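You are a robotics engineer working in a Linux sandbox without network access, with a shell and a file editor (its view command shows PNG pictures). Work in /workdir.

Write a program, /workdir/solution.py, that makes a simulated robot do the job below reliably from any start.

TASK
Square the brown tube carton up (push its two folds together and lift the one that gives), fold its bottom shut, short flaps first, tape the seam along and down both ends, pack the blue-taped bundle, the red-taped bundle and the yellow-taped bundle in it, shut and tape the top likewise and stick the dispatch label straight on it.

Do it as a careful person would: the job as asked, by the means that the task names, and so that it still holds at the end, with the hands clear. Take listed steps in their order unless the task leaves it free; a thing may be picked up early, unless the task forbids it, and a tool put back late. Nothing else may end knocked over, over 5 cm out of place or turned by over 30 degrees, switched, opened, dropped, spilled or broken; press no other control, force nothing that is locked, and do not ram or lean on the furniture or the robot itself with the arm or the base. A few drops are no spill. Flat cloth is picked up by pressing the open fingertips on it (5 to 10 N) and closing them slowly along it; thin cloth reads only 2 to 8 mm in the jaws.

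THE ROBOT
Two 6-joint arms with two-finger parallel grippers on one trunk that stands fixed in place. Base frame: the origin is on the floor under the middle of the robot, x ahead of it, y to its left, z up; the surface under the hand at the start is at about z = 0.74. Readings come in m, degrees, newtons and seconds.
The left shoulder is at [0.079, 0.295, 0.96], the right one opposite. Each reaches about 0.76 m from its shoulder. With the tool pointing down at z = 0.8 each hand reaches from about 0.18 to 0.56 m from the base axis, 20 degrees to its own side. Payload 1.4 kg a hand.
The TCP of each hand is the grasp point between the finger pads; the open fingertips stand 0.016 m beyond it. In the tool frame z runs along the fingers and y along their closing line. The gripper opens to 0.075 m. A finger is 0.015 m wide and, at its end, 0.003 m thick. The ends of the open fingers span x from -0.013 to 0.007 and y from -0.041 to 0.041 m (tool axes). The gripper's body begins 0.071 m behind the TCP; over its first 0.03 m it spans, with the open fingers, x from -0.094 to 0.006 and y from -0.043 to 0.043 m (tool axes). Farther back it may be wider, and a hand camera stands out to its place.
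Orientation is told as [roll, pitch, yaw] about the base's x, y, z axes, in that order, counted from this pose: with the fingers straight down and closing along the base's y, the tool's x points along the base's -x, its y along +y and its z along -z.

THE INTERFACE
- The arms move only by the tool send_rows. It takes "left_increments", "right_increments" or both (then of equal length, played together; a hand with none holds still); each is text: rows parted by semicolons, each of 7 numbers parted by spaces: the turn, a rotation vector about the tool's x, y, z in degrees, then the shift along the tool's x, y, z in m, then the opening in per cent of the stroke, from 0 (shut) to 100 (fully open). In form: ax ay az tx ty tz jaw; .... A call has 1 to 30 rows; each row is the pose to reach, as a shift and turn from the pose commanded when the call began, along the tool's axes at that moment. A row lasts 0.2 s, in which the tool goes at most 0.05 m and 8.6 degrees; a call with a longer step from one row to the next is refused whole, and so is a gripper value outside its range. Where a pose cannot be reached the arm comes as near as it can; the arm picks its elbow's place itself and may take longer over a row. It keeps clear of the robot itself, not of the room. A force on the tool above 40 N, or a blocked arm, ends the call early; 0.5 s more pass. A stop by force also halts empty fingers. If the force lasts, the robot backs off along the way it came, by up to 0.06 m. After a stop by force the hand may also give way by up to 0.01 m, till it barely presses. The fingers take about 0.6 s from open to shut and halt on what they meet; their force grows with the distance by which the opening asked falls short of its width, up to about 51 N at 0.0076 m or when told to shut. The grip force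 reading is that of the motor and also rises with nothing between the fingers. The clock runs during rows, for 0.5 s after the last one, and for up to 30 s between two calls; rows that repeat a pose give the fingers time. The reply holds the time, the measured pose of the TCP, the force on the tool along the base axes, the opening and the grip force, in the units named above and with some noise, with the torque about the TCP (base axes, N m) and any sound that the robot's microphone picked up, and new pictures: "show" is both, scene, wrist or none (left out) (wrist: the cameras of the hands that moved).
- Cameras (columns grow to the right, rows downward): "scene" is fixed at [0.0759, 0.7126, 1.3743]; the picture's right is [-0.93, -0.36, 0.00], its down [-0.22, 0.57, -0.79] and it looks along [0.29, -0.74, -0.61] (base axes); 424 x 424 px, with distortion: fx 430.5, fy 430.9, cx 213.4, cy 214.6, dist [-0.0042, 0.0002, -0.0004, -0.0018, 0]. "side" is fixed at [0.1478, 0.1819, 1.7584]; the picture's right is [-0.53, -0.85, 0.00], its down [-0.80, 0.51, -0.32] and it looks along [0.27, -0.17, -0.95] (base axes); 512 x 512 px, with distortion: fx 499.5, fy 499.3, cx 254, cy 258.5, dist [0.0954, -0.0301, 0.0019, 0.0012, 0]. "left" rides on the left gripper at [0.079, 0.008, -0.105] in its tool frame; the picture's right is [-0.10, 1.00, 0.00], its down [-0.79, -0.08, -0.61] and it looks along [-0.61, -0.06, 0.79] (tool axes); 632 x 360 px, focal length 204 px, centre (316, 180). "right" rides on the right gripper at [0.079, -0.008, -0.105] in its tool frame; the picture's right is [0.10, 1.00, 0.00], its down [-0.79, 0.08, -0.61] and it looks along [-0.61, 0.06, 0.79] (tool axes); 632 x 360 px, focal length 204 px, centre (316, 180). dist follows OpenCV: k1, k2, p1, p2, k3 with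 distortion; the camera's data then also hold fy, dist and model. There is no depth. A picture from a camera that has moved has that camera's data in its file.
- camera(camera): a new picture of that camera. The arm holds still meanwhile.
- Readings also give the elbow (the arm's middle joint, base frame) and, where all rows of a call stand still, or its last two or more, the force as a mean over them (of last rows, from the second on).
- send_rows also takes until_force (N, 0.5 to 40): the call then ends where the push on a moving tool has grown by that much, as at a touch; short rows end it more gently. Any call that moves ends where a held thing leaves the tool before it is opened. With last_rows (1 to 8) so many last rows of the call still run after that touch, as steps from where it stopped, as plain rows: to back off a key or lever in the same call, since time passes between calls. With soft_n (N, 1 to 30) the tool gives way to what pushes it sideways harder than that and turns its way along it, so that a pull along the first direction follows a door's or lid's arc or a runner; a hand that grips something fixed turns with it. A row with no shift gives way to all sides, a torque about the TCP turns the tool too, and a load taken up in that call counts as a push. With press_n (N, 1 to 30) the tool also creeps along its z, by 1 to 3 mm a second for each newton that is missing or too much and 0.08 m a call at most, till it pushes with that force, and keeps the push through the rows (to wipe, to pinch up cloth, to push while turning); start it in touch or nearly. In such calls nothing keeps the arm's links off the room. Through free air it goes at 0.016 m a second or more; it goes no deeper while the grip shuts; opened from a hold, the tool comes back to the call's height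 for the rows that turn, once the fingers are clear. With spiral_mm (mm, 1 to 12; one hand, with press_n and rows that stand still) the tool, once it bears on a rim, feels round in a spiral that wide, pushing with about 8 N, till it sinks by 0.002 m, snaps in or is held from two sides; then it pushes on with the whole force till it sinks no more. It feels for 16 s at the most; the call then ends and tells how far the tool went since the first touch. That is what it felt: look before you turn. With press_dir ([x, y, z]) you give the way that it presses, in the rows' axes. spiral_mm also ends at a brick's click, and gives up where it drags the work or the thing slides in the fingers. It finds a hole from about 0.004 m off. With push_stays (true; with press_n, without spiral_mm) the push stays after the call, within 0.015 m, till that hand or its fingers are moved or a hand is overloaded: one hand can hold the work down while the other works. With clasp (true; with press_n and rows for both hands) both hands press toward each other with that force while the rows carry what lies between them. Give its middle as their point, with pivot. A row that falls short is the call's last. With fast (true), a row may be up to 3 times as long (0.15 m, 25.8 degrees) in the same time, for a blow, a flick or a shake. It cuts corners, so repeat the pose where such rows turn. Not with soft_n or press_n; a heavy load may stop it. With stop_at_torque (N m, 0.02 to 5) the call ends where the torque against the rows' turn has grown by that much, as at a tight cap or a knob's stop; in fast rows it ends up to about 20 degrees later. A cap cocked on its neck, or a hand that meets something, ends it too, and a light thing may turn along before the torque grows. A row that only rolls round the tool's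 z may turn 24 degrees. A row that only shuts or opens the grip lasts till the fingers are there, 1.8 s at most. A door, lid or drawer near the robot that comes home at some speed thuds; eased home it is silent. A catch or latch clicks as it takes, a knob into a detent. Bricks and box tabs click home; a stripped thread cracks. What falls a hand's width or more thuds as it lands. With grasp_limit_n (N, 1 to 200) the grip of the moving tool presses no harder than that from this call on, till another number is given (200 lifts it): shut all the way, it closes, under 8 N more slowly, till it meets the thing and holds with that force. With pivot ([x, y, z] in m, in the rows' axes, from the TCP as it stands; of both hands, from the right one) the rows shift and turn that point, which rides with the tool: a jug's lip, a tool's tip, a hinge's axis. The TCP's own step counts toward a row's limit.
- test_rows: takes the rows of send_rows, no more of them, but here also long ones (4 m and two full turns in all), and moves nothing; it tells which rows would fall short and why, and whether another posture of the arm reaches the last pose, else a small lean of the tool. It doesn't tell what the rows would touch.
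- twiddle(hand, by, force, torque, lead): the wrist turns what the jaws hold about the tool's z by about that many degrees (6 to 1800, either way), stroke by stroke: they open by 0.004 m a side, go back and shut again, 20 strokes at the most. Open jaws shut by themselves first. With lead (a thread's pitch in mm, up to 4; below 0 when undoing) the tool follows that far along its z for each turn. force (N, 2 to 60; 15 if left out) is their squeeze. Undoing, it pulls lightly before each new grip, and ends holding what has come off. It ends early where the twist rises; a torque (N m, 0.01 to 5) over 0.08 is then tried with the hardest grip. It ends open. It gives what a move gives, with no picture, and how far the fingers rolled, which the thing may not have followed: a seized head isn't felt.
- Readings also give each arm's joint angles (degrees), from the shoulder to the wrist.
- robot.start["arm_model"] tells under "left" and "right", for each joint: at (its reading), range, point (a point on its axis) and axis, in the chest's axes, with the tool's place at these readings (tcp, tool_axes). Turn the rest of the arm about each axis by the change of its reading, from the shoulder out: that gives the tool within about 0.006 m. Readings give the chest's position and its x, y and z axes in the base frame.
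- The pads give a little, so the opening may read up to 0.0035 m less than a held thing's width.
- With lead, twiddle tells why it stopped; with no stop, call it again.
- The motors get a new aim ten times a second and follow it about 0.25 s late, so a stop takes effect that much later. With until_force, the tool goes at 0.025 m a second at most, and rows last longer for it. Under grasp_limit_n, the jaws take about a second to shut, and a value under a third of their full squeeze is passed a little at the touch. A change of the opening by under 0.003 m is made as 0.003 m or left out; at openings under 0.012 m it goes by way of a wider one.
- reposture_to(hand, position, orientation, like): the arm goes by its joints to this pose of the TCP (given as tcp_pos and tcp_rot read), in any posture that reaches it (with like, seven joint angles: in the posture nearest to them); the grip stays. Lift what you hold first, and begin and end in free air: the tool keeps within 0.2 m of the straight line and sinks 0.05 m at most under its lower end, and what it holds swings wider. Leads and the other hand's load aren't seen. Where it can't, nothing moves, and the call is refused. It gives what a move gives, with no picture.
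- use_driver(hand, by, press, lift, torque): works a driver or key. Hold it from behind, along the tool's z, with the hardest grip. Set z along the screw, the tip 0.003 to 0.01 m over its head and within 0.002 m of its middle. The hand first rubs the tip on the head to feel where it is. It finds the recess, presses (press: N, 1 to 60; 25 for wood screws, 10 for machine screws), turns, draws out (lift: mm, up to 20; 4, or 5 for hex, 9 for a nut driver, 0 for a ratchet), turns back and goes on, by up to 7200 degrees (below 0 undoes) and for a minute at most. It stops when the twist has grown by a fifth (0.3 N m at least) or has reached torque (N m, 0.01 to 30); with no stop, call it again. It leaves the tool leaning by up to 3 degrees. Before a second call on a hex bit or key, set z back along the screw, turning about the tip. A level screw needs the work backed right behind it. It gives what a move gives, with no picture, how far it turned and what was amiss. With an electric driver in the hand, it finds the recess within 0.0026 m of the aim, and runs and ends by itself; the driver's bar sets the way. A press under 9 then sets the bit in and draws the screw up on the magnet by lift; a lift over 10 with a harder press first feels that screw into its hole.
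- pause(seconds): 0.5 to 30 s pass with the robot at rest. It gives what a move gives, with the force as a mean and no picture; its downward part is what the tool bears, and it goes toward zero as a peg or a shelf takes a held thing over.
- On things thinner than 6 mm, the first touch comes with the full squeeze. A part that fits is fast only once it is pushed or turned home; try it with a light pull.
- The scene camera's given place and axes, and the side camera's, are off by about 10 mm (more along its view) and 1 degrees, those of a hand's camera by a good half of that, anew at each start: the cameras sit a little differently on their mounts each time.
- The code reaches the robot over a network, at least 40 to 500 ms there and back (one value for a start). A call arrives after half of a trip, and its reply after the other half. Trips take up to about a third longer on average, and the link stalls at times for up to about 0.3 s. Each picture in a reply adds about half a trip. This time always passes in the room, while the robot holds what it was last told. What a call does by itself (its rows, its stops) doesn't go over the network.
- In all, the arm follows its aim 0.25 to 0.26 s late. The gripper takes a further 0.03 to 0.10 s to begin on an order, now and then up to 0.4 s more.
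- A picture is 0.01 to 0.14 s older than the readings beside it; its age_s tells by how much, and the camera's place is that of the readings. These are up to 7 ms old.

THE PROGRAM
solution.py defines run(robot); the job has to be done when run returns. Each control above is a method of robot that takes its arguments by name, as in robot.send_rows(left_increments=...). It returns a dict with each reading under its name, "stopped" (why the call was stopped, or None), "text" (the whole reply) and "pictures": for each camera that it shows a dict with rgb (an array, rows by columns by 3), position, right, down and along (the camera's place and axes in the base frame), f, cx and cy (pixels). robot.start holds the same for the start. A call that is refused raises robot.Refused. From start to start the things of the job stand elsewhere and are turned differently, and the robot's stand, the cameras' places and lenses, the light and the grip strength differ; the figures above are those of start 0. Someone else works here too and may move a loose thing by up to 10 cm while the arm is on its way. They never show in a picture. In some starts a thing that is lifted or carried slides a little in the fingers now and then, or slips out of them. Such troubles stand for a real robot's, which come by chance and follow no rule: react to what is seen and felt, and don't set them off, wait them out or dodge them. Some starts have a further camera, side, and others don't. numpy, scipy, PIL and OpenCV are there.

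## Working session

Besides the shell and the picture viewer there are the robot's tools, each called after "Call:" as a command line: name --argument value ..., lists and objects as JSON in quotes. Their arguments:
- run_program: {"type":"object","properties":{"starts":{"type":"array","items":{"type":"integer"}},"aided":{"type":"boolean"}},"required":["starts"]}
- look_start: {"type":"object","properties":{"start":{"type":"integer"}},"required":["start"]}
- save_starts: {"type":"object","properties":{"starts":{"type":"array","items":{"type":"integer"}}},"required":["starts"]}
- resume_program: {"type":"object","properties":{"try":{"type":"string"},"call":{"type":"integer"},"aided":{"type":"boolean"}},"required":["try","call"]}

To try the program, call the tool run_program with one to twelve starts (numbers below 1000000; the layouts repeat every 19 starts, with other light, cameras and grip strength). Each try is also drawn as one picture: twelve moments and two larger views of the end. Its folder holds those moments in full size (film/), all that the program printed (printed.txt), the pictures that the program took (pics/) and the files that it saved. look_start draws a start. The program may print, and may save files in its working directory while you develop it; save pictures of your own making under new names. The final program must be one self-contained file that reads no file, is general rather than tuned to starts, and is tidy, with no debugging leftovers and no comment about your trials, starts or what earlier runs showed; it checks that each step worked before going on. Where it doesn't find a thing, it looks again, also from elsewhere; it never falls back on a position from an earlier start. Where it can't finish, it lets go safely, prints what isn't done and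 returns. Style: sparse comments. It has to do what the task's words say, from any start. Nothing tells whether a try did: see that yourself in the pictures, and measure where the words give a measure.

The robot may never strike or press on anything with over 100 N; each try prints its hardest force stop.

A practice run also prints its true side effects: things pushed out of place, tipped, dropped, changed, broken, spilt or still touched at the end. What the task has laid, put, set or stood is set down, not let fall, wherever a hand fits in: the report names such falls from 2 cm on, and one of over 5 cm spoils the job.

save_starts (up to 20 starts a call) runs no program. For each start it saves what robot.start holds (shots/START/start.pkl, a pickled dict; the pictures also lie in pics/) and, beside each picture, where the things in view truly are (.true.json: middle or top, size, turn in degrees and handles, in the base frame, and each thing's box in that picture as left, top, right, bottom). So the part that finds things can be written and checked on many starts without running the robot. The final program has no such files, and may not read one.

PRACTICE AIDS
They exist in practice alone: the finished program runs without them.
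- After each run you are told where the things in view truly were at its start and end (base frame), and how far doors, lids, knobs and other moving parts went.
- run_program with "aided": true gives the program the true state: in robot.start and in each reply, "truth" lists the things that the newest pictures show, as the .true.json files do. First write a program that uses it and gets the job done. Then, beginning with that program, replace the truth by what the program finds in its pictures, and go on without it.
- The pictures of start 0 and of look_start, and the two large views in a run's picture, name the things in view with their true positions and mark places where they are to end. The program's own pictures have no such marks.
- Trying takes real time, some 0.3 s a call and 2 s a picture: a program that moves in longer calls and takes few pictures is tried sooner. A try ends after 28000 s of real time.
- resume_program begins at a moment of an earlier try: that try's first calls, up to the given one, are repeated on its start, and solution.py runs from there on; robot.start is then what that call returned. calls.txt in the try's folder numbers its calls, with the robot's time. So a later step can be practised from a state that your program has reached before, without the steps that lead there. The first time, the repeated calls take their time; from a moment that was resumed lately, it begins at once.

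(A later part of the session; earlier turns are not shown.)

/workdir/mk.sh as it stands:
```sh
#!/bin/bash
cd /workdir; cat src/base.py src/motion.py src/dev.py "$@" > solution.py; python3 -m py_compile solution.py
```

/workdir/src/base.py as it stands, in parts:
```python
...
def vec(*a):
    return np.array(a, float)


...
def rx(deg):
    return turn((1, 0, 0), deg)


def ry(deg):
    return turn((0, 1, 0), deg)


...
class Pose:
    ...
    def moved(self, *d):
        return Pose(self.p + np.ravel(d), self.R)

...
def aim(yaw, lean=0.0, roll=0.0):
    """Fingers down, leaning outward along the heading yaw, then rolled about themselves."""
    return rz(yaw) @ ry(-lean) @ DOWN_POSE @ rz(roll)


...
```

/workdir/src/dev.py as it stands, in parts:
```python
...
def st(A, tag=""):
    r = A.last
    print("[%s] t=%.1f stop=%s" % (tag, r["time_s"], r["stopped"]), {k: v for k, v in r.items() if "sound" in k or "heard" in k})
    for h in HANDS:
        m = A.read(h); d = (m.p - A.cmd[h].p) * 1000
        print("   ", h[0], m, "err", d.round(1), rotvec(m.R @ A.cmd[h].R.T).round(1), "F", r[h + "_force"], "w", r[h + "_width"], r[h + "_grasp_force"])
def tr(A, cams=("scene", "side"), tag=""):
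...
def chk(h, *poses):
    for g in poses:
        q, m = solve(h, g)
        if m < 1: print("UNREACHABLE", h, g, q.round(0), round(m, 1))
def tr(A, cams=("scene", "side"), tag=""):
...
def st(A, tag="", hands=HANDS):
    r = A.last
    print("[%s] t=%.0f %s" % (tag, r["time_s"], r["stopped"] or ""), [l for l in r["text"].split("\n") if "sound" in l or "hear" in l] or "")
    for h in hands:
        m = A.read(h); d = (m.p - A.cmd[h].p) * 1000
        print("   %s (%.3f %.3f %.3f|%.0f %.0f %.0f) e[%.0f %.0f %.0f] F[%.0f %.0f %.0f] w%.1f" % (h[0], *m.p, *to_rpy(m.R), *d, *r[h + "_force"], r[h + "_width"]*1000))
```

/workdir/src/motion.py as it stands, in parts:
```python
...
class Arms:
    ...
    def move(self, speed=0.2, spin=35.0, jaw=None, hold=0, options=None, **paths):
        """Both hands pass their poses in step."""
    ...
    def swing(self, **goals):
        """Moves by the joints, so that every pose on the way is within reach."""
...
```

Call:
resume_program --try "006_start17" --call 26 --aided true

```text
start 17: the program ran to its end; ended at 37 s after 12 calls; force stops 0; side effects: tube carton right is still touched; tube carton left is still touched; picture: runs/007_start17/film.png
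truly, at the start (base frame, m): brown tube carton middle [0.36, -0.09, 0.742], turned -90.0 degrees; blue-taped bundle middle [0.376, 0.097, 0.758], turned -97.0 degrees; brown tube carton inside top [0.315, -0.09, 0.823], turned -90.0 degrees; red-taped bundle middle [0.348, 0.184, 0.758], turned 96.0 degrees; yellow-taped bundle middle [0.426, 0.324, 0.758], turned 135.0 degrees; dispatch label middle [0.585, -0.3, 0.815], turned -90.0 degrees; brown tube carton front bottom flap middle [0.269, -0.09, 0.742], turned to 0.0 degrees (shut 90.0, open 0.0); brown tube carton left bottom flap middle [0.273, -0.05, 0.748], turned to 0.0 degrees (shut 90.0, open 0.0); brown tube carton left wall middle [0.36, -0.05, 0.748], turned to 2.0 degrees (shut 90.0, open 0.0); brown tube carton back bottom flap middle [0.269, -0.25, 0.751], turned to 0.0 degrees (shut 90.0, open 0.0); brown tube carton back wall middle [0.36, -0.25, 0.751], turned to 178.0 degrees (shut 90.0, open 0.0); brown tube carton right bottom flap middle [0.272, -0.29, 0.745], turned to -0.0 degrees (shut 90.0, open 0.0); brown tube carton front top flap middle [0.451, -0.09, 0.742], turned to 0.0 degrees (shut 90.0, open 0.0); brown tube carton left top flap middle [0.447, -0.05, 0.748], turned to 0.0 degrees (shut 90.0, open 0.0); brown tube carton right wall middle [0.36, -0.29, 0.745], turned to 2.0 degrees (shut 90.0, open 0.0); brown tube carton back top flap middle [0.451, -0.25, 0.751], turned to 0.0 degrees (shut 90.0, open 0.0)
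truly, at the end (base frame, m): brown tube carton middle [0.362, -0.088, 0.76], turned -89.0 degrees; blue-taped bundle middle [0.376, 0.097, 0.758], turned -97.0 degrees; brown tube carton inside top [0.317, -0.076, 0.841], turned -89.0 degrees; red-taped bundle middle [0.348, 0.184, 0.758], turned 96.0 degrees; yellow-taped bundle middle [0.426, 0.324, 0.758], turned 135.0 degrees; dispatch label middle [0.585, -0.3, 0.815], turned -90.0 degrees; brown tube carton left wall middle [0.361, -0.047, 0.761], turned to 2.0 degrees (shut 90.0, open 0.0); brown tube carton right wall middle [0.366, -0.285, 0.794], turned to 2.0 degrees (shut 90.0, open 0.0); brown tube carton left bottom flap middle [0.274, -0.049, 0.761], turned to 0.0 degrees (shut 90.0, open 0.0); brown tube carton left top flap middle [0.449, -0.045, 0.761], turned to 0.0 degrees (shut 90.0, open 0.0); brown tube carton right bottom flap middle [0.278, -0.287, 0.794], turned to -0.0 degrees (shut 90.0, open 0.0); brown tube carton back wall middle [0.365, -0.244, 0.795], turned to 178.0 degrees (shut 90.0, open 0.0); blue tape gun middle [0.393, -0.498, 0.769], turned 5.0 degrees; brown tube carton front bottom flap middle [0.271, -0.09, 0.761], turned to 0.0 degrees (shut 90.0, open 0.0); brown tube carton front top flap middle [0.453, -0.086, 0.76], turned to 0.0 degrees (shut 90.0, open 0.0); brown tube carton back top flap middle [0.456, -0.243, 0.795], turned to 0.0 degrees (shut 90.0, open 0.0)
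truly, parts that move: brown tube carton front bottom flap turns from 90 (shut) to 0 (open) degrees: 0 at the start, 0 to 0 on the way, 0 at the end; brown tube carton left bottom flap turns from 90 (shut) to 0 (open) degrees: 0 at the start, 0 to 0 on the way, 0 at the end; brown tube carton left wall turns from 90 (shut) to 0 (open) degrees: 2 at the start, 2 to 2 on the way, 2 at the end; brown tube carton back bottom flap turns from 90 (shut) to 0 (open) degrees: 0 at the start, 0 to 0 on the way, 0 at the end; brown tube carton back wall turns from 90 (shut) to 0 (open) degrees: 178 at the start, 178 to 178 on the way, 178 at the end; brown tube carton right bottom flap turns from 90 (shut) to 0 (open) degrees: -0 at the start, -0 to -0 on the way, -0 at the end; brown tube carton front top flap turns from 90 (shut) to 0 (open) degrees: 0 at the start, 0 to 0 on the way, 0 at the end; brown tube carton left top flap turns from 90 (shut) to 0 (open) degrees: 0 at the start, 0 to 0 on the way, 0 at the end
[up 1] t=31  
   l (0.358 0.033 0.757|-17 2 1) e[-2 41 0] F[-0 12 10] w0.0
   r (0.370 -0.370 0.759|16 -3 1) e[10 -40 -10] F[4 -11 -2] w0.0
   T  ([0.363, -0.089, 0.743], -88.0, 0) [0.318, -0.089, 0.824] kb=0 kt=0 kw=178 fb=0 lb=0 lt=0 lw=2 rb=-0 rw=2
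[up 2] t=32  
   l (0.358 0.033 0.757|-17 2 1) e[-2 41 0] F[-1 13 10] w0.0
   r (0.372 -0.369 0.770|16 -3 1) e[12 -39 -11] F[0 -9 -1] w0.0
   T  ([0.364, -0.089, 0.746], -88.0, 2) [0.319, -0.087, 0.828] kb=0 kt=0 kw=178 fb=0 lb=0 lt=0 lw=2 rb=-0 rw=2
[up 3] t=33  
   l (0.358 0.033 0.757|-17 2 1) e[-2 41 0] F[0 13 11] w0.0
   r (0.372 -0.369 0.782|16 -3 1) e[12 -39 -11] F[-0 -9 -1] w0.0
   T  ([0.364, -0.089, 0.75], -88.0, 4) [0.319, -0.085, 0.831] kt=0 kw=178 fb=0 ft=0 lb=0 lt=0 lw=2 rb=-0 rw=2
[up 4] t=35  
   l (0.358 0.033 0.757|-17 2 1) e[-2 41 0] F[-2 13 10] w0.0
   r (0.370 -0.368 0.794|16 -3 1) e[10 -38 -11] F[2 -8 -3] w0.0
   T  ([0.363, -0.088, 0.753], -88.0, 5) [0.318, -0.082, 0.835] kt=0 kw=178 fb=0 ft=0 lb=0 lt=0 lw=2 rb=-0 rw=2
[up 5] t=36  
   l (0.358 0.033 0.757|-17 2 1) e[-2 41 0] F[-1 13 11] w0.0
   r (0.369 -0.367 0.806|17 -3 1) e[9 -37 -11] F[2 -10 -1] w0.0
   T  ([0.363, -0.088, 0.757], -89.0, 7) [0.318, -0.079, 0.838] kt=0 kw=178 fb=0 ft=0 lb=0 lt=0 lw=2 rb=-0 rw=2
[up 6] t=37  
   l (0.358 0.033 0.757|-17 2 1) e[-2 41 0] F[-1 13 10] w0.0
   r (0.367 -0.365 0.818|17 -2 1) e[7 -35 -11] F[1 -8 -0] w0.0
   T  ([0.362, -0.088, 0.76], -89.0, 9) [0.317, -0.076, 0.841] kt=0 kw=178 fb=0 ft=0 lb=0 lt=0 lw=2 rb=-0 rw=2
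```

```bash
cd /workdir; cat > exp/e3.py <<'E'

def run(robot):
    A = Arms(robot)
    A.jaw = dict(left=0, right=0)
    L = Pose((0.36,0.049,0.754), rx(-42)@aim(0)); R = Pose((0.36,-0.388,0.754), rx(42)@aim(0))
    chk('left', L); chk('right', R)
    A.move(left=L, right=R, speed=0.03, spin=15); st(A, 'in')
    for d in (0.03,0.05,0.07,0.085,0.10,0.115):
        A.move(left=L.moved(0,-d,0), right=R.moved(0,d,0), speed=0.03); st(A, 'in %.3f'%d); T = tr(A, ('scene',))
        if T['brown tube carton left wall']['now'] > 20 or A.last['stopped']: break
    tr(A, ('left','right'))
E
./mk.sh exp/e3.py
```

```text
(no output)
```

Call:
resume_program --try "004_start17" --call 14 --aided true

```text
start 17: the program ran to its end; ended at 34 s after 15 calls; force stops 0; side effects: tube carton is still touched; tube carton back is still touched; picture: runs/008_start17/film.png
truly, at the start (base frame, m): brown tube carton middle [0.36, -0.09, 0.742], turned -90.0 degrees; blue-taped bundle middle [0.376, 0.097, 0.758], turned -97.0 degrees; brown tube carton inside top [0.315, -0.09, 0.823], turned -90.0 degrees; red-taped bundle middle [0.348, 0.184, 0.758], turned 96.0 degrees; yellow-taped bundle middle [0.426, 0.324, 0.758], turned 135.0 degrees; dispatch label middle [0.585, -0.3, 0.815], turned -90.0 degrees; brown tube carton front bottom flap middle [0.269, -0.09, 0.742], turned to 0.0 degrees (shut 90.0, open 0.0); brown tube carton left bottom flap middle [0.273, -0.05, 0.748], turned to 0.0 degrees (shut 90.0, open 0.0); brown tube carton left wall middle [0.36, -0.05, 0.748], turned to 2.0 degrees (shut 90.0, open 0.0); brown tube carton back bottom flap middle [0.269, -0.25, 0.751], turned to 0.0 degrees (shut 90.0, open 0.0); brown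 tube carton back wall middle [0.36, -0.25, 0.751], turned to 178.0 degrees (shut 90.0, open 0.0); brown tube carton right bottom flap middle [0.272, -0.29, 0.745], turned to -0.0 degrees (shut 90.0, open 0.0); brown tube carton front top flap middle [0.451, -0.09, 0.742], turned to 0.0 degrees (shut 90.0, open 0.0); brown tube carton left top flap middle [0.447, -0.05, 0.748], turned to 0.0 degrees (shut 90.0, open 0.0); brown tube carton right wall middle [0.36, -0.29, 0.745], turned to 2.0 degrees (shut 90.0, open 0.0); brown tube carton back top flap middle [0.451, -0.25, 0.751], turned to 0.0 degrees (shut 90.0, open 0.0)
truly, at the end (base frame, m): brown tube carton middle [0.365, -0.164, 0.742], turned -91.0 degrees; blue-taped bundle middle [0.376, 0.097, 0.758], turned -97.0 degrees; brown tube carton inside top [0.321, -0.163, 0.823], turned -91.0 degrees; red-taped bundle middle [0.348, 0.184, 0.758], turned 96.0 degrees; yellow-taped bundle middle [0.426, 0.324, 0.758], turned 135.0 degrees; dispatch label middle [0.585, -0.3, 0.815], turned -90.0 degrees; brown tube carton back wall middle [0.363, -0.324, 0.751], turned to 178.0 degrees (shut 90.0, open 0.0); brown tube carton right wall middle [0.363, -0.364, 0.745], turned to 2.0 degrees (shut 90.0, open 0.0); brown tube carton left wall middle [0.366, -0.124, 0.748], turned to 2.0 degrees (shut 90.0, open 0.0); brown tube carton back top flap middle [0.455, -0.325, 0.751], turned to 0.0 degrees (shut 90.0, open 0.0); brown tube carton back bottom flap middle [0.272, -0.323, 0.751], turned to 0.0 degrees (shut 90.0, open 0.0); brown tube carton right bottom flap middle [0.276, -0.363, 0.745], turned to 0.0 degrees (shut 90.0, open 0.0); brown tube carton left bottom flap middle [0.278, -0.123, 0.748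], turned to 0.0 degrees (shut 90.0, open 0.0); brown tube carton left top flap middle [0.453, -0.125, 0.748], turned to 0.0 degrees (shut 90.0, open 0.0); brown tube carton front top flap middle [0.457, -0.165, 0.742], turned to 0.2 degrees (shut 90.0, open 0.0); brown tube carton front bottom flap middle [0.274, -0.163, 0.742], turned to 0.2 degrees (shut 90.0, open 0.0)
truly, parts that move: brown tube carton front bottom flap turns from 90 (shut) to 0 (open) degrees: 0 at the start, 0 to 0.2 on the way, 0.2 at the end; brown tube carton left bottom flap turns from 90 (shut) to 0 (open) degrees: 0 at the start, 0 to 0 on the way, 0 at the end; brown tube carton left wall turns from 90 (shut) to 0 (open) degrees: 2 at the start, 2 to 2 on the way, 2 at the end; brown tube carton back bottom flap turns from 90 (shut) to 0 (open) degrees: 0 at the start, 0 to 0 on the way, 0 at the end; brown tube carton back wall turns from 90 (shut) to 0 (open) degrees: 178 at the start, 178 to 178 on the way, 178 at the end; brown tube carton right bottom flap turns from 90 (shut) to 0 (open) degrees: -0 at the start, -0 to -0 on the way, 0 at the end; brown tube carton front top flap turns from 90 (shut) to 0 (open) degrees: 0 at the start, 0 to 0.2 on the way, 0.2 at the end; brown tube carton left top flap turns from 90 (shut) to 0 (open) degrees: 0 at the start, 0 to 0 on the way, 0 at the end
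[in] t=25  
   l (0.361 0.045 0.758|-42 -1 -0) e[1 -4 4] F[0 -2 3] w0.0
   r (0.359 -0.377 0.773|45 1 -0) e[-1 11 19] F[-3 4 9] w0.0
[in 0.030] t=26  
   l (0.359 0.020 0.755|-42 0 -0) e[-1 1 1] F[-2 3 1] w0.0
   r (0.364 -0.361 0.766|43 -1 -2) e[4 -3 12] F[1 -4 8] w0.0
   T  ([0.36, -0.109, 0.742], -89.0, 0) [0.315, -0.109, 0.823] kb=0 kt=0 kw=178 fb=0 lb=0 lt=0 lw=2 rb=-0 rw=2
[in 0.050] t=28  
   l (0.360 0.015 0.755|-41 2 1) e[-0 16 1] F[-1 9 7] w0.0
   r (0.365 -0.348 0.765|42 -1 -1) e[5 -10 11] F[1 -5 6] w0.0
   T  ([0.36, -0.113, 0.742], -90.0, 0) [0.316, -0.114, 0.823] kb=0 kt=0 kw=178 fb=0 lb=0 lt=0 lw=2 rb=-0 rw=2
[in 0.070] t=29  
   l (0.361 0.007 0.756|-39 3 2) e[1 28 2] F[-1 13 9] w0.0
   r (0.365 -0.328 0.765|41 -0 -2) e[5 -10 11] F[1 -6 7] w0.0
   T  ([0.361, -0.12, 0.742], -90.0, 0) [0.317, -0.12, 0.823] kb=0 kt=0 kw=178 fb=0 ft=0 lb=0 lt=0 lw=2 rb=-0 rw=2
[in 0.085] t=31  
   l (0.364 -0.010 0.756|-39 2 2) e[4 26 2] F[-1 13 8] w0.0
   r (0.365 -0.312 0.764|42 -1 -2) e[5 -9 10] F[2 -5 7] w0.0
   T  ([0.363, -0.137, 0.742], -91.0, 0) [0.319, -0.136, 0.823] kb=0 kt=0 kw=178 fb=0 ft=0 lb=0 lt=0 lw=2 rb=0 rw=2
[in 0.100] t=32  
   l (0.365 -0.024 0.756|-39 2 3) e[5 27 2] F[-2 12 9] w0.0
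   r (0.365 -0.297 0.764|42 -0 -2) e[5 -9 10] F[0 -6 7] w0.0
   T  ([0.364, -0.151, 0.742], -91.0, 0) [0.32, -0.151, 0.823] kb=-0 kt=0 kw=178 fb=0 ft=0 lb=0 lt=0 lw=2 rb=0 rw=2
[in 0.115] t=33  
   l (0.366 -0.035 0.756|-38 3 3) e[6 31 2] F[-1 14 9] w0.0
   r (0.366 -0.282 0.764|42 -1 -2) e[6 -9 10] F[2 -6 5] w0.0
   T  ([0.365, -0.162, 0.742], -91.0, 0) [0.321, -0.161, 0.823] kb=0 kt=0 kw=178 fb=0 ft=0 lb=0 lt=0 lw=2 rb=0 rw=2
   T  ([0.365, -0.163, 0.742], -91.0, 0) [0.321, -0.163, 0.823] kb=0 kt=0 kw=178 fb=0 ft=0 lb=0 lt=0 lw=2 rb=0 rw=2
```

```bash
cd /workdir; cat >> src/base.py <<'E'


TIP = vec(-0.002, 0.0, 0.016)


def at_tip(point, R):
    return Pose(np.asarray(point, float) - R @ TIP, R)
E
cat > exp/e3.py <<'E'

def run(robot):
    A = Arms(robot)
    A.jaw = dict(left=0, right=0)
    L = at_tip((0.36,0.042,0.742), rx(-35)@aim(0)); R = at_tip((0.36,-0.385,0.742), rx(35)@aim(0))
    chk('left', L); chk('right', R)
    A.move(left=[A.cmd['left'].moved(0,0,0.02), L.moved(0,0,0.02),L], right=[A.cmd['right'].moved(0,0,0.02),R.moved(0,0,0.02),R], speed=0.05, spin=25); st(A, 'in')
    for d in (0.03,0.05,0.07,0.085,0.10,0.115):
        A.move(left=L.moved(0,-d,0), right=R.moved(0,d,0), speed=0.03); st(A, 'in %.3f'%d); T = tr(A, ('scene',))
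        if T['brown tube carton left wall']['now'] > 20 or A.last['stopped']: break
    tr(A, ('left','right'))
E
./mk.sh exp/e3.py
```

```text
(no output)
```

Call:
resume_program --try "004_start17" --call 14 --aided true

```text
start 17: the program ran to its end; ended at 32 s after 13 calls; force stops 1, the hardest at 40 N; side effects: tube carton is still touched; tube carton right is still touched; picture: runs/009_start17/film.png
truly, at the start (base frame, m): brown tube carton middle [0.36, -0.09, 0.742], turned -90.0 degrees; blue-taped bundle middle [0.376, 0.097, 0.758], turned -97.0 degrees; brown tube carton inside top [0.315, -0.09, 0.823], turned -90.0 degrees; red-taped bundle middle [0.348, 0.184, 0.758], turned 96.0 degrees; yellow-taped bundle middle [0.426, 0.324, 0.758], turned 135.0 degrees; dispatch label middle [0.585, -0.3, 0.815], turned -90.0 degrees; brown tube carton front bottom flap middle [0.269, -0.09, 0.742], turned to 0.0 degrees (shut 90.0, open 0.0); brown tube carton left bottom flap middle [0.273, -0.05, 0.748], turned to 0.0 degrees (shut 90.0, open 0.0); brown tube carton left wall middle [0.36, -0.05, 0.748], turned to 2.0 degrees (shut 90.0, open 0.0); brown tube carton back bottom flap middle [0.269, -0.25, 0.751], turned to 0.0 degrees (shut 90.0, open 0.0); brown tube carton back wall middle [0.36, -0.25, 0.751], turned to 178.0 degrees (shut 90.0, open 0.0); brown tube carton right bottom flap middle [0.272, -0.29, 0.745], turned to -0.0 degrees (shut 90.0, open 0.0); brown tube carton front top flap middle [0.451, -0.09, 0.742], turned to 0.0 degrees (shut 90.0, open 0.0); brown tube carton left top flap middle [0.447, -0.05, 0.748], turned to 0.0 degrees (shut 90.0, open 0.0); brown tube carton right wall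 middle [0.36, -0.29, 0.745], turned to 2.0 degrees (shut 90.0, open 0.0); brown tube carton back top flap middle [0.451, -0.25, 0.751], turned to 0.0 degrees (shut 90.0, open 0.0)
truly, at the end (base frame, m): brown tube carton middle [0.362, -0.089, 0.742], turned -89.0 degrees; blue-taped bundle middle [0.376, 0.097, 0.758], turned -97.0 degrees; brown tube carton inside top [0.317, -0.09, 0.823], turned -89.0 degrees; red-taped bundle middle [0.348, 0.184, 0.758], turned 96.0 degrees; yellow-taped bundle middle [0.426, 0.324, 0.758], turned 135.0 degrees; dispatch label middle [0.585, -0.3, 0.815], turned -90.0 degrees; brown tube carton left wall middle [0.361, -0.049, 0.748], turned to 2.0 degrees (shut 90.0, open 0.0); brown tube carton right wall middle [0.365, -0.289, 0.745], turned to 2.0 degrees (shut 90.0, open 0.0); blue tape gun middle [0.394, -0.498, 0.769], turned 5.0 degrees; brown tube carton left bottom flap middle [0.274, -0.051, 0.748], turned to 0.0 degrees (shut 90.0, open 0.0); brown tube carton left top flap middle [0.449, -0.047, 0.748], turned to 0.0 degrees (shut 90.0, open 0.0); brown tube carton right bottom flap middle [0.278, -0.291, 0.745], turned to 0.0 degrees (shut 90.0, open 0.0); brown tube carton back wall middle [0.365, -0.249, 0.751], turned to 178.0 degrees (shut 90.0, open 0.0); brown tube carton back top flap middle [0.456, -0.247, 0.751], turned to 0.0 degrees (shut 90.0, open 0.0); brown tube carton front bottom flap middle [0.271, -0.091, 0.742], turned to 0.0 degrees (shut 90.0, open 0.0); brown tube carton front top flap middle [0.453, -0.088, 0.742], turned to 0.0 degrees (shut 90.0, open 0.0)
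truly, parts that move: brown tube carton front bottom flap turns from 90 (shut) to 0 (open) degrees: 0 at the start, 0 to 0 on the way, 0 at the end; brown tube carton left bottom flap turns from 90 (shut) to 0 (open) degrees: 0 at the start, 0 to 0 on the way, 0 at the end; brown tube carton left wall turns from 90 (shut) to 0 (open) degrees: 2 at the start, 2 to 2 on the way, 2 at the end; brown tube carton back bottom flap turns from 90 (shut) to 0 (open) degrees: 0 at the start, 0 to 0 on the way, 0 at the end; brown tube carton back wall turns from 90 (shut) to 0 (open) degrees: 178 at the start, 178 to 178 on the way, 178 at the end; brown tube carton right bottom flap turns from 90 (shut) to 0 (open) degrees: -0 at the start, -0 to -0 on the way, 0 at the end; brown tube carton front top flap turns from 90 (shut) to 0 (open) degrees: 0 at the start, 0 to 0 on the way, 0 at the end; brown tube carton left top flap turns from 90 (shut) to 0 (open) degrees: 0 at the start, 0 to 0 on the way, 0 at the end
[in] t=24  
   l (0.357 0.050 0.755|-35 -0 0) e[-1 -1 -1] F[-1 -1 2] w0.0
   r (0.356 -0.386 0.766|37 0 -0) e[-2 9 11] F[-1 2 5] w0.0
[in 0.030] t=26  
   l (0.358 0.038 0.755|-33 1 1) e[-0 17 -0] F[-4 12 8] w0.0
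   r (0.360 -0.375 0.759|34 -1 -0) e[3 -11 4] F[-1 -6 4] w0.0
   T  ([0.36, -0.088, 0.743], -90.0, 1) [0.315, -0.09, 0.825] kb=0 kt=0 kw=178 fb=0 lb=0 lt=0 lw=2 rb=-0 rw=2
[in 0.050] t=27  
   l (0.358 0.036 0.756|-30 2 2) e[-0 35 1] F[-2 16 13] w0.0
   r (0.361 -0.373 0.758|30 -2 -0) e[3 -29 3] F[-1 -11 8] w0.0
   T  ([0.36, -0.088, 0.744], -90.0, 1) [0.316, -0.09, 0.826] kb=0 kt=0 kw=178 fb=0 lb=0 lt=0 lw=2 rb=0 rw=2
[in 0.070] t=29  
   l (0.358 0.033 0.756|-27 3 3) e[-0 52 1] F[-1 21 18] w0.0
   r (0.362 -0.371 0.758|26 -2 0) e[4 -47 3] F[-4 -15 12] w0.0
   T  ([0.36, -0.089, 0.744], -90.0, 1) [0.316, -0.09, 0.826] kb=0 kt=0 kw=178 fb=0 lb=0 lt=0 lw=2 rb=0 rw=2
[in 0.085] t=30  
   l (0.358 0.032 0.757|-24 3 3) e[-0 66 2] F[-2 26 20] w0.0
   r (0.369 -0.370 0.755|23 -4 1) e[11 -61 -1] F[-2 -17 11] w0.0
   T  ([0.362, -0.089, 0.744], -89.0, 1) [0.317, -0.091, 0.826] kt=0 kw=178 fb=0 ft=0 lb=0 lt=0 lw=2 rb=0 rw=2
[in 0.100] t=32 stopped in row 3 (left hand): the force on the tool passed its limit at 40 N (the readings are from after the stop); the commanded pose is now the measured one 
   l (0.352 0.044 0.758|-17 4 3) e[0 0 0] F[4 1 3] w0.0
   r (0.369 -0.377 0.755|18 -4 2) e[0 0 0] F[-0 -2 2] w0.0
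   T  ([0.362, -0.089, 0.742], -89.0, 0) [0.317, -0.09, 0.823] kb=0 kt=0 kw=178 fb=0 lb=0 lt=0 lw=2 rb=0 rw=2
   T  ([0.362, -0.089, 0.742], -89.0, 0) [0.317, -0.09, 0.823] kb=0 kt=0 kw=178 fb=0 lb=0 lt=0 lw=2 rb=0 rw=2
```

```bash
cd /workdir; cat > exp/e3.py <<'E'

def run(robot):
    A = Arms(robot)
    A.jaw = dict(left=0, right=0)
    d = 0.055
    L0 = at_tip((0.36,0.042,0.740), aim(0)); R0 = at_tip((0.36,-0.385,0.740), aim(0))
    A.move(left=L0, right=R0, speed=0.05, spin=25); st(A, 'in')
    L = at_tip((0.36,0.034-d,0.742), rx(-19)@aim(0)); R = at_tip((0.36,-0.374+d,0.742), rx(19)@aim(0))
    A.move(left=L, right=R, speed=0.03); st(A, 'push'); T = tr(A, ('scene',))
    for z in (0.03,0.06):
        A.move(left=L.moved(0,0,z), right=R, speed=0.03); st(A, 'left up %.3f'%z); T = tr(A, ('scene',))
    A.move(left=L, right=R, speed=0.03)
    for z in (0.03,0.06):
        A.move(left=L, right=R.moved(0,0,z), speed=0.03); st(A, 'right up %.3f'%z); T = tr(A, ('scene',))
    tr(A, ('left','right'))
E
./mk.sh exp/e3.py
```

```text
(no output)
```

Call:
resume_program --try "004_start17" --call 14 --aided true

```text
start 17: the program ran to its end; ended at 35 s after 14 calls; force stops 0; side effects: tube carton right is still touched; tube carton left is still touched; picture: runs/010_start17/film.png
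truly, at the start (base frame, m): brown tube carton middle [0.36, -0.09, 0.742], turned -90.0 degrees; blue-taped bundle middle [0.376, 0.097, 0.758], turned -97.0 degrees; brown tube carton inside top [0.315, -0.09, 0.823], turned -90.0 degrees; red-taped bundle middle [0.348, 0.184, 0.758], turned 96.0 degrees; yellow-taped bundle middle [0.426, 0.324, 0.758], turned 135.0 degrees; dispatch label middle [0.585, -0.3, 0.815], turned -90.0 degrees; brown tube carton front bottom flap middle [0.269, -0.09, 0.742], turned to 0.0 degrees (shut 90.0, open 0.0); brown tube carton left bottom flap middle [0.273, -0.05, 0.748], turned to 0.0 degrees (shut 90.0, open 0.0); brown tube carton left wall middle [0.36, -0.05, 0.748], turned to 2.0 degrees (shut 90.0, open 0.0); brown tube carton back bottom flap middle [0.269, -0.25, 0.751], turned to 0.0 degrees (shut 90.0, open 0.0); brown tube carton back wall middle [0.36, -0.25, 0.751], turned to 178.0 degrees (shut 90.0, open 0.0); brown tube carton right bottom flap middle [0.272, -0.29, 0.745], turned to -0.0 degrees (shut 90.0, open 0.0); brown tube carton front top flap middle [0.451, -0.09, 0.742], turned to 0.0 degrees (shut 90.0, open 0.0); brown tube carton left top flap middle [0.447, -0.05, 0.748], turned to 0.0 degrees (shut 90.0, open 0.0); brown tube carton right wall middle [0.36, -0.29, 0.745], turned to 2.0 degrees (shut 90.0, open 0.0); brown tube carton back top flap middle [0.451, -0.25, 0.751], turned to 0.0 degrees (shut 90.0, open 0.0)
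truly, at the end (base frame, m): brown tube carton middle [0.352, -0.081, 0.758], turned -87.0 degrees; blue-taped bundle middle [0.376, 0.097, 0.758], turned -97.0 degrees; red-taped bundle middle [0.348, 0.184, 0.758], turned 96.0 degrees; yellow-taped bundle middle [0.426, 0.324, 0.758], turned 135.0 degrees; dispatch label middle [0.585, -0.3, 0.815], turned -90.0 degrees; brown tube carton left wall middle [0.35, -0.04, 0.759], turned to 2.0 degrees (shut 90.0, open 0.0); brown tube carton right wall middle [0.362, -0.279, 0.787], turned to 2.0 degrees (shut 90.0, open 0.0); brown tube carton left bottom flap middle [0.263, -0.045, 0.759], turned to 0.0 degrees (shut 90.0, open 0.0); brown tube carton left top flap middle [0.438, -0.036, 0.759], turned to 0.0 degrees (shut 90.0, open 0.0); brown tube carton right bottom flap middle [0.275, -0.283, 0.787], turned to -0.0 degrees (shut 90.0, open 0.0); brown tube carton back wall middle [0.36, -0.238, 0.788], turned to 178.0 degrees (shut 90.0, open 0.0); blue tape gun middle [0.393, -0.498, 0.769], turned 5.0 degrees; brown tube carton front bottom flap middle [0.261, -0.085, 0.758], turned to 0.1 degrees (shut 90.0, open 0.0); brown tube carton front top flap middle [0.444, -0.076, 0.757], turned to 0.1 degrees (shut 90.0, open 0.0); brown tube carton back bottom flap middle [0.269, -0.242, 0.789], turned to 0.0 degrees (shut 90.0, open 0.0); brown tube carton back top flap middle [0.452, -0.233, 0.788], turned to 0.0 degrees (shut 90.0, open 0.0)
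truly, parts that move: brown tube carton front bottom flap turns from 90 (shut) to 0 (open) degrees: 0 at the start, 0 to 0.1 on the way, 0.1 at the end; brown tube carton left bottom flap turns from 90 (shut) to 0 (open) degrees: 0 at the start, 0 to 0 on the way, 0 at the end; brown tube carton left wall turns from 90 (shut) to 0 (open) degrees: 2 at the start, 2 to 2 on the way, 2 at the end; brown tube carton back bottom flap turns from 90 (shut) to 0 (open) degrees: 0 at the start, 0 to 0 on the way, 0 at the end; brown tube carton back wall turns from 90 (shut) to 0 (open) degrees: 178 at the start, 178 to 178 on the way, 178 at the end; brown tube carton right bottom flap turns from 90 (shut) to 0 (open) degrees: -0 at the start, -0 to -0 on the way, -0 at the end; brown tube carton front top flap turns from 90 (shut) to 0 (open) degrees: 0 at the start, 0 to 0.1 on the way, 0.1 at the end; brown tube carton left top flap turns from 90 (shut) to 0 (open) degrees: 0 at the start, 0 to 0 on the way, 0 at the end
[in] t=22  
   l (0.359 0.043 0.758|-0 -0 -0) e[1 1 2] F[0 0 4] w0.0
   r (0.358 -0.386 0.756|-0 -0 0) e[-0 -1 0] F[3 -2 -1] w0.0
[push] t=25  
   l (0.358 0.038 0.758|-7 1 1) e[0 53 1] F[5 8 9] w0.0
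   r (0.359 -0.362 0.756|9 -0 1) e[1 -38 -2] F[-1 -7 1] w0.0
   T  ([0.361, -0.081, 0.742], -90.0, 0) [0.316, -0.081, 0.824] kb=0 kt=0 kw=178 fb=0 lb=0 lt=0 lw=2 rb=-0 rw=2
[left up 0.030] t=26  
   l (0.349 0.038 0.762|-6 2 0) e[-9 54 -25] F[2 7 -3] w0.0
   r (0.359 -0.362 0.756|9 -0 1) e[1 -38 -2] F[-2 -7 2] w0.0
   T  ([0.354, -0.081, 0.744], -88.0, 0) [0.309, -0.083, 0.825] kb=0 kw=178 fb=0 ft=0 lb=0 lt=0 lw=2 rb=-0 rw=2
[left up 0.060] t=28  
   l (0.346 0.038 0.793|-6 3 0) e[-12 53 -24] F[4 7 -2] w0.0
   r (0.359 -0.362 0.756|9 -0 1) e[1 -38 -2] F[-2 -7 4] w0.0
   T  ([0.352, -0.081, 0.765], -88.0, 5) [0.308, -0.09, 0.847] kb=0 kt=0 kw=178 fb=0 lb=0 lt=0 lw=2 rb=-0 rw=2
[right up 0.030] t=32  
   l (0.344 0.038 0.758|-7 3 1) e[-14 53 1] F[-1 10 11] w0.0
   r (0.365 -0.361 0.778|10 -2 1) e[7 -37 -9] F[2 -7 -2] w0.0
   T  ([0.353, -0.081, 0.748], -87.0, 3) [0.308, -0.079, 0.83] kb=0 kw=178 fb=0 ft=0 lb=0 lt=0 lw=2 rb=-0 rw=2
[right up 0.060] t=34  
   l (0.344 0.038 0.758|-6 3 1) e[-14 53 1] F[-0 10 10] w0.0
   r (0.364 -0.359 0.809|11 -2 1) e[6 -35 -8] F[1 -7 -2] w0.0
   T  ([0.352, -0.081, 0.758], -87.0, 8) [0.308, -0.072, 0.839] kb=0 kw=178 fb=0 ft=0 lb=0 lt=0 lw=2 rb=-0 rw=2
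   T  ([0.352, -0.081, 0.758], -87.0, 8) None kb=0 kt=0 kw=178 fb=0 ft=0 lb=0 lt=0 lw=2 rb=-0 rw=2
```

```bash
cd /workdir; cat > exp/e3.py <<'E'

def run(robot):
    A = Arms(robot)
    A.jaw = dict(left=0, right=0)
    A.move(left=A.cmd['left'].moved(0,0,0.05), right=A.cmd['right'].moved(0,0,0.07), jaw=dict(right=100))
    L = at_tip((0.36,-0.06,0.74), aim(-50,20))
    Rr = ry(-20)@aim(-90)
    def fing(p, R=Rr):
        s = 1 if R[0,1] < 0 else -1
        return Pose(vec(*p) - R@(TIP+vec(0,s*0.0375,0)), R)
    R0 = fing((0.218,-0.30,0.742))
    chk('left', L); chk('right', R0)
    A.swing(left=L.moved(0,0,0.05), right=R0.moved(0,0,0.06))
    A.move(left=L, right=R0, speed=0.05); st(A,'down'); tr(A, ('right',))
    H = vec(0.309,-0.30,0.749)
    def arc(a, r=0.068): return fing(H + vec(-r*math.cos(math.radians(a)), 0, r*math.sin(math.radians(a))-0.008))
    A.move(right=arc(0), speed=0.03); st(A,'in'); tr(A, ('right',))
    A.move(right=[arc(a) for a in (5,10,15,20)], speed=0.03); st(A,'20'); tr(A, ('right','scene'))
    A.move(right=[arc(a,0.06) for a in (30,40,50,60)], speed=0.05); st(A,'60'); tr(A, ('right','scene'))
    A.move(right=[arc(a,0.05) for a in (70,80,90)], speed=0.05); st(A,'90'); tr(A, ('right','scene'))
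    A.move(right=A.cmd['right'].moved(0,0,0.08), speed=0.05); st(A,'off'); tr(A, ('right','scene'))
    robot.pause(seconds=10); tr(A, ('scene','side'))
E
./mk.sh exp/e3.py
```

```text
(no output)
```

Call:
resume_program --try "004_start17" --call 14 --aided true

```text
start 17: the program ran to its end; ended at 48 s after 21 calls; force stops 0; side effects: none; picture: runs/011_start17/film.png
truly, at the start (base frame, m): brown tube carton middle [0.36, -0.09, 0.742], turned -90.0 degrees; blue-taped bundle middle [0.376, 0.097, 0.758], turned -97.0 degrees; brown tube carton inside top [0.315, -0.09, 0.823], turned -90.0 degrees; red-taped bundle middle [0.348, 0.184, 0.758], turned 96.0 degrees; yellow-taped bundle middle [0.426, 0.324, 0.758], turned 135.0 degrees; dispatch label middle [0.585, -0.3, 0.815], turned -90.0 degrees; brown tube carton front bottom flap middle [0.269, -0.09, 0.742], turned to 0.0 degrees (shut 90.0, open 0.0); brown tube carton left bottom flap middle [0.273, -0.05, 0.748], turned to 0.0 degrees (shut 90.0, open 0.0); brown tube carton left wall middle [0.36, -0.05, 0.748], turned to 2.0 degrees (shut 90.0, open 0.0); brown tube carton back bottom flap middle [0.269, -0.25, 0.751], turned to 0.0 degrees (shut 90.0, open 0.0); brown tube carton back wall middle [0.36, -0.25, 0.751], turned to 178.0 degrees (shut 90.0, open 0.0); brown tube carton right bottom flap middle [0.272, -0.29, 0.745], turned to -0.0 degrees (shut 90.0, open 0.0); brown tube carton front top flap middle [0.451, -0.09, 0.742], turned to 0.0 degrees (shut 90.0, open 0.0); brown tube carton left top flap middle [0.447, -0.05, 0.748], turned to 0.0 degrees (shut 90.0, open 0.0); brown tube carton right wall middle [0.36, -0.29, 0.745], turned to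 2.0 degrees (shut 90.0, open 0.0); brown tube carton back top flap middle [0.451, -0.25, 0.751], turned to 0.0 degrees (shut 90.0, open 0.0)
truly, at the end (base frame, m): brown tube carton middle [0.36, -0.09, 0.742], turned -90.0 degrees; blue-taped bundle middle [0.376, 0.097, 0.758], turned -97.0 degrees; brown tube carton inside top [0.315, -0.09, 0.823], turned -90.0 degrees; red-taped bundle middle [0.348, 0.184, 0.758], turned 96.0 degrees; yellow-taped bundle middle [0.426, 0.324, 0.758], turned 135.0 degrees; dispatch label middle [0.585, -0.3, 0.815], turned -90.0 degrees; brown tube carton left wall middle [0.36, -0.05, 0.748], turned to 2.0 degrees (shut 90.0, open 0.0); brown tube carton left bottom flap middle [0.273, -0.05, 0.748], turned to 0.0 degrees (shut 90.0, open 0.0); brown tube carton front bottom flap middle [0.269, -0.09, 0.742], turned to 0.0 degrees (shut 90.0, open 0.0); brown tube carton left top flap middle [0.447, -0.05, 0.748], turned to 0.0 degrees (shut 90.0, open 0.0); brown tube carton front top flap middle [0.451, -0.09, 0.742], turned to 0.0 degrees (shut 90.0, open 0.0); brown tube carton back wall middle [0.36, -0.25, 0.751], turned to 178.0 degrees (shut 90.0, open 0.0); brown tube carton right wall middle [0.36, -0.29, 0.745], turned to 2.0 degrees (shut 90.0, open 0.0); brown tube carton right bottom flap middle [0.272, -0.29, 0.745], turned to -0.0 degrees (shut 90.0, open 0.0); brown tube carton back bottom flap middle [0.269, -0.25, 0.751], turned to 0.0 degrees (shut 90.0, open 0.0); brown tube carton back top flap middle [0.451, -0.25, 0.751], turned to 0.0 degrees (shut 90.0, open 0.0)
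truly, parts that move: brown tube carton front bottom flap turns from 90 (shut) to 0 (open) degrees: 0 at the start, 0 to 0 on the way, 0 at the end; brown tube carton left bottom flap turns from 90 (shut) to 0 (open) degrees: 0 at the start, 0 to 0 on the way, 0 at the end; brown tube carton left wall turns from 90 (shut) to 0 (open) degrees: 2 at the start, 2 to 2 on the way, 2 at the end; brown tube carton back bottom flap turns from 90 (shut) to 0 (open) degrees: 0 at the start, 0 to 0 on the way, 0 at the end; brown tube carton back wall turns from 90 (shut) to 0 (open) degrees: 178 at the start, 178 to 178 on the way, 178 at the end; brown tube carton right bottom flap turns from 90 (shut) to 0 (open) degrees: -0 at the start, -0 to -0 on the way, -0 at the end; brown tube carton front top flap turns from 90 (shut) to 0 (open) degrees: 0 at the start, 0 to 0 on the way, 0 at the end; brown tube carton left top flap turns from 90 (shut) to 0 (open) degrees: 0 at the start, 0 to 0 on the way, 0 at the end
[down] t=27  
   l (0.355 -0.055 0.788|-0 -20 -50) e[-0 -1 34] F[1 0 1] w0.0
   r (0.247 -0.298 0.815|20 -0 -90) e[-1 -0 45] F[2 -2 2] w74.6
   T  ([0.36, -0.09, 0.742], -90.0, 0) [0.315, -0.09, 0.823] kb=0 kt=0 kw=178 fb=0 ft=0 lb=0 lt=0 lw=2 rb=-0 rw=2
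[in] t=28  
   l (0.355 -0.055 0.788|-0 -20 -50) e[-0 -1 34] F[-0 -0 1] w0.0
   r (0.267 -0.296 0.812|20 0 -90) e[-4 2 43] F[-3 0 1] w74.6
   T  ([0.36, -0.09, 0.742], -90.0, 0) [0.315, -0.09, 0.823] kb=0 kt=0 kw=178 fb=0 ft=0 lb=0 lt=0 lw=2 rb=-0 rw=2
[20] t=30  
   l (0.355 -0.055 0.788|-0 -20 -50) e[-0 -1 34] F[1 0 1] w0.0
   r (0.272 -0.296 0.835|20 0 -90) e[-3 2 42] F[-4 -2 -1] w74.6
   T  ([0.36, -0.09, 0.742], -90.0, 0) [0.315, -0.09, 0.823] kb=0 kt=0 kw=178 fb=0 ft=0 lb=0 lt=0 lw=2 rb=-0 rt=-0 rw=2
[60] t=32  
   l (0.355 -0.055 0.788|0 -20 -50) e[-0 -1 34] F[0 -0 0] w0.0
   r (0.306 -0.297 0.865|20 0 -90) e[-2 1 44] F[-2 0 -1] w74.6
   T  ([0.36, -0.09, 0.742], -90.0, 0) [0.315, -0.09, 0.823] kb=0 kw=178 fb=0 ft=0 lb=0 lt=0 lw=2 rb=-0 rt=-0 rw=2
[90] t=34  
   l (0.355 -0.055 0.788|0 -20 -50) e[-0 -0 33] F[-0 -0 -0] w0.0
   r (0.335 -0.297 0.861|20 0 -90) e[-4 1 42] F[-2 -0 -0] w74.6
   T  ([0.36, -0.09, 0.742], -90.0, 0) [0.315, -0.09, 0.823] kb=0 kw=178 fb=0 ft=0 lb=0 lt=0 lw=2 rb=-0 rt=-0 rw=2
[off] t=36  
   l (0.355 -0.055 0.788|0 -20 -50) e[-0 -0 33] F[0 -0 -0] w0.0
   r (0.337 -0.297 0.941|20 0 -90) e[-2 1 42] F[-1 0 -2] w74.6
   T  ([0.36, -0.09, 0.742], -90.0, 0) [0.315, -0.09, 0.823] kb=0 kt=0 kw=178 fb=0 ft=0 lb=0 lt=0 lw=2 rb=-0 rw=2
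   T  ([0.36, -0.09, 0.742], -90.0, 0) [0.315, -0.09, 0.823] kb=0 kt=0 kw=178 fb=0 ft=0 lb=0 lt=0 lw=2 rb=-0 rw=2
```

```bash
cd /workdir; cat >> src/dev.py <<'E'
STD = ("time_s", "left_", "right_", "chest ", "left joints allow", "right joints allow")
class Spy:
    def __init__(self, robot):
        self.r = robot; self.start = robot.start; self.Refused = robot.Refused; self.n = 0
    def __getattr__(self, name):
        f = getattr(self.r, name)
        def g(**kw):
            r = f(**kw); self.n += 1
            extra = [l for l in r["text"].split("\n") if l and not l.startswith(STD) and l != "taken"]
            if extra: print("   <%d %s> %s" % (self.n, name, " | ".join(extra)[:400]))
            return r
        return g
E
sed -i 's/    A = Arms(robot)/    robot = Spy(robot); A = Arms(robot)/; s/    A.swing(left=L.moved(0,0,0.05)/    st(A)\n    A.swing(left=L.moved(0,0,0.05)/; s/    A.move(left=L, right=R0, speed=0.05)/    st(A); return\n&/' exp/e3.py; ./mk.sh exp/e3.py; cat runs/011_start17/calls.txt | sed -n 13,20p
```

```text
13 19.4 s send_rows
14 21.0 s send_rows
15 22.5 s send_rows
16 25.5 s send_rows
17 26.6 s send_rows
18 26.7 s camera
19 28.1 s send_rows
20 28.2 s camera
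```

Call:
resume_program --try "004_start17" --call 14

```text
start 17: the program ran to its end; ended at 26 s after 2 calls; force stops 0; side effects: none; picture: runs/012_start17/film.png
truly, at the start (base frame, m): brown tube carton middle [0.36, -0.09, 0.742], turned -90.0 degrees; blue-taped bundle middle [0.376, 0.097, 0.758], turned -97.0 degrees; brown tube carton inside top [0.315, -0.09, 0.823], turned -90.0 degrees; red-taped bundle middle [0.348, 0.184, 0.758], turned 96.0 degrees; yellow-taped bundle middle [0.426, 0.324, 0.758], turned 135.0 degrees; dispatch label middle [0.585, -0.3, 0.815], turned -90.0 degrees; brown tube carton front bottom flap middle [0.269, -0.09, 0.742], turned to 0.0 degrees (shut 90.0, open 0.0); brown tube carton left bottom flap middle [0.273, -0.05, 0.748], turned to 0.0 degrees (shut 90.0, open 0.0); brown tube carton left wall middle [0.36, -0.05, 0.748], turned to 2.0 degrees (shut 90.0, open 0.0); brown tube carton back bottom flap middle [0.269, -0.25, 0.751], turned to 0.0 degrees (shut 90.0, open 0.0); brown tube carton back wall middle [0.36, -0.25, 0.751], turned to 178.0 degrees (shut 90.0, open 0.0); brown tube carton right bottom flap middle [0.272, -0.29, 0.745], turned to -0.0 degrees (shut 90.0, open 0.0); brown tube carton front top flap middle [0.451, -0.09, 0.742], turned to 0.0 degrees (shut 90.0, open 0.0); brown tube carton left top flap middle [0.447, -0.05, 0.748], turned to 0.0 degrees (shut 90.0, open 0.0); brown tube carton right wall middle [0.36, -0.29, 0.745], turned to 2.0 degrees (shut 90.0, open 0.0); brown tube carton back top flap middle [0.451, -0.25, 0.751], turned to 0.0 degrees (shut 90.0, open 0.0)
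truly, at the end (base frame, m): brown tube carton middle [0.36, -0.09, 0.742], turned -90.0 degrees; blue-taped bundle middle [0.376, 0.097, 0.758], turned -97.0 degrees; brown tube carton inside top [0.315, -0.09, 0.823], turned -90.0 degrees; red-taped bundle middle [0.348, 0.184, 0.758], turned 96.0 degrees; yellow-taped bundle middle [0.426, 0.324, 0.758], turned 135.0 degrees; dispatch label middle [0.585, -0.3, 0.815], turned -90.0 degrees; brown tube carton left wall middle [0.36, -0.05, 0.748], turned to 2.0 degrees (shut 90.0, open 0.0); brown tube carton right bottom flap middle [0.272, -0.29, 0.745], turned to -0.0 degrees (shut 90.0, open 0.0); brown tube carton left bottom flap middle [0.273, -0.05, 0.748], turned to 0.0 degrees (shut 90.0, open 0.0); brown tube carton back bottom flap middle [0.269, -0.25, 0.751], turned to 0.0 degrees (shut 90.0, open 0.0); brown tube carton left top flap middle [0.447, -0.05, 0.748], turned to 0.0 degrees (shut 90.0, open 0.0); brown tube carton front bottom flap middle [0.269, -0.09, 0.742], turned to 0.0 degrees (shut 90.0, open 0.0); brown tube carton front top flap middle [0.451, -0.09, 0.742], turned to 0.0 degrees (shut 90.0, open 0.0); brown tube carton right wall middle [0.36, -0.29, 0.745], turned to 2.0 degrees (shut 90.0, open 0.0); brown tube carton back wall middle [0.36, -0.25, 0.751], turned to 178.0 degrees (shut 90.0, open 0.0); brown tube carton right top flap middle [0.447, -0.29, 0.745], turned to -0.0 degrees (shut 90.0, open 0.0)
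truly, parts that move: brown tube carton front bottom flap turns from 90 (shut) to 0 (open) degrees: 0 at the start, 0 to 0 on the way, 0 at the end; brown tube carton left bottom flap turns from 90 (shut) to 0 (open) degrees: 0 at the start, 0 to 0 on the way, 0 at the end; brown tube carton left wall turns from 90 (shut) to 0 (open) degrees: 2 at the start, 2 to 2 on the way, 2 at the end; brown tube carton back bottom flap turns from 90 (shut) to 0 (open) degrees: 0 at the start, 0 to 0 on the way, 0 at the end; brown tube carton back wall turns from 90 (shut) to 0 (open) degrees: 178 at the start, 178 to 178 on the way, 178 at the end; brown tube carton right bottom flap turns from 90 (shut) to 0 (open) degrees: -0 at the start, -0 to -0 on the way, -0 at the end; brown tube carton front top flap turns from 90 (shut) to 0 (open) degrees: 0 at the start, 0 to 0 on the way, 0 at the end; brown tube carton left top flap turns from 90 (shut) to 0 (open) degrees: 0 at the start, 0 to 0 on the way, 0 at the end
[] t=22  
   l (0.359 0.045 0.807|0 0 -0) e[-2 1 -5] F[-1 -0 0] w0.0
   r (0.359 -0.390 0.827|0 0 0) e[-3 1 -4] F[0 -0 -1] w74.6
[] t=26  
   l (0.354 -0.053 0.799|0 -19 -50) e[-1 2 -5] F[-2 3 0] w0.0
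   r (0.247 -0.298 0.829|20 0 -90) e[-0 -0 -1] F[3 1 1] w74.6
```

```bash
cd /workdir; sed -i '/st(A); return/d; /^    st(A)$/d' exp/e3.py; sed -i "s/st(A,'down'); tr(A, ('right',))/st(A,'down'); print(A.last['text'][:300], A.last.keys()); tr(A, ('right',))/" exp/e3.py; ./mk.sh exp/e3.py; cat exp/e3.py | head -20
```

```text
def run(robot):
    robot = Spy(robot); A = Arms(robot)
    A.jaw = dict(left=0, right=0)
    A.move(left=A.cmd['left'].moved(0,0,0.05), right=A.cmd['right'].moved(0,0,0.07), jaw=dict(right=100))
    L = at_tip((0.36,-0.06,0.74), aim(-50,20))
    Rr = ry(-20)@aim(-90)
    def fing(p, R=Rr):
        s = 1 if R[0,1] < 0 else -1
        return Pose(vec(*p) - R@(TIP+vec(0,s*0.0375,0)), R)
    R0 = fing((0.218,-0.30,0.742))
    chk('left', L); chk('right', R0)
    A.swing(left=L.moved(0,0,0.05), right=R0.moved(0,0,0.06))
    A.move(left=L, right=R0, speed=0.05); st(A,'down'); print(A.last['text'][:300], A.last.keys()); tr(A, ('right',))
    H = vec(0.309,-0.30,0.749)
    def arc(a, r=0.068): return fing(H + vec(-r*math.cos(math.radians(a)), 0, r*math.sin(math.radians(a))-0.008))
    A.move(right=arc(0), speed=0.03); st(A,'in'); tr(A, ('right',))
    A.move(right=[arc(a) for a in (5,10,15,20)], speed=0.03); st(A,'20'); tr(A, ('right','scene'))
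    A.move(right=[arc(a,0.06) for a in (30,40,50,60)], speed=0.05); st(A,'60'); tr(A, ('right','scene'))
    A.move(right=[arc(a,0.05) for a in (70,80,90)], speed=0.05); st(A,'90'); tr(A, ('right','scene'))
```

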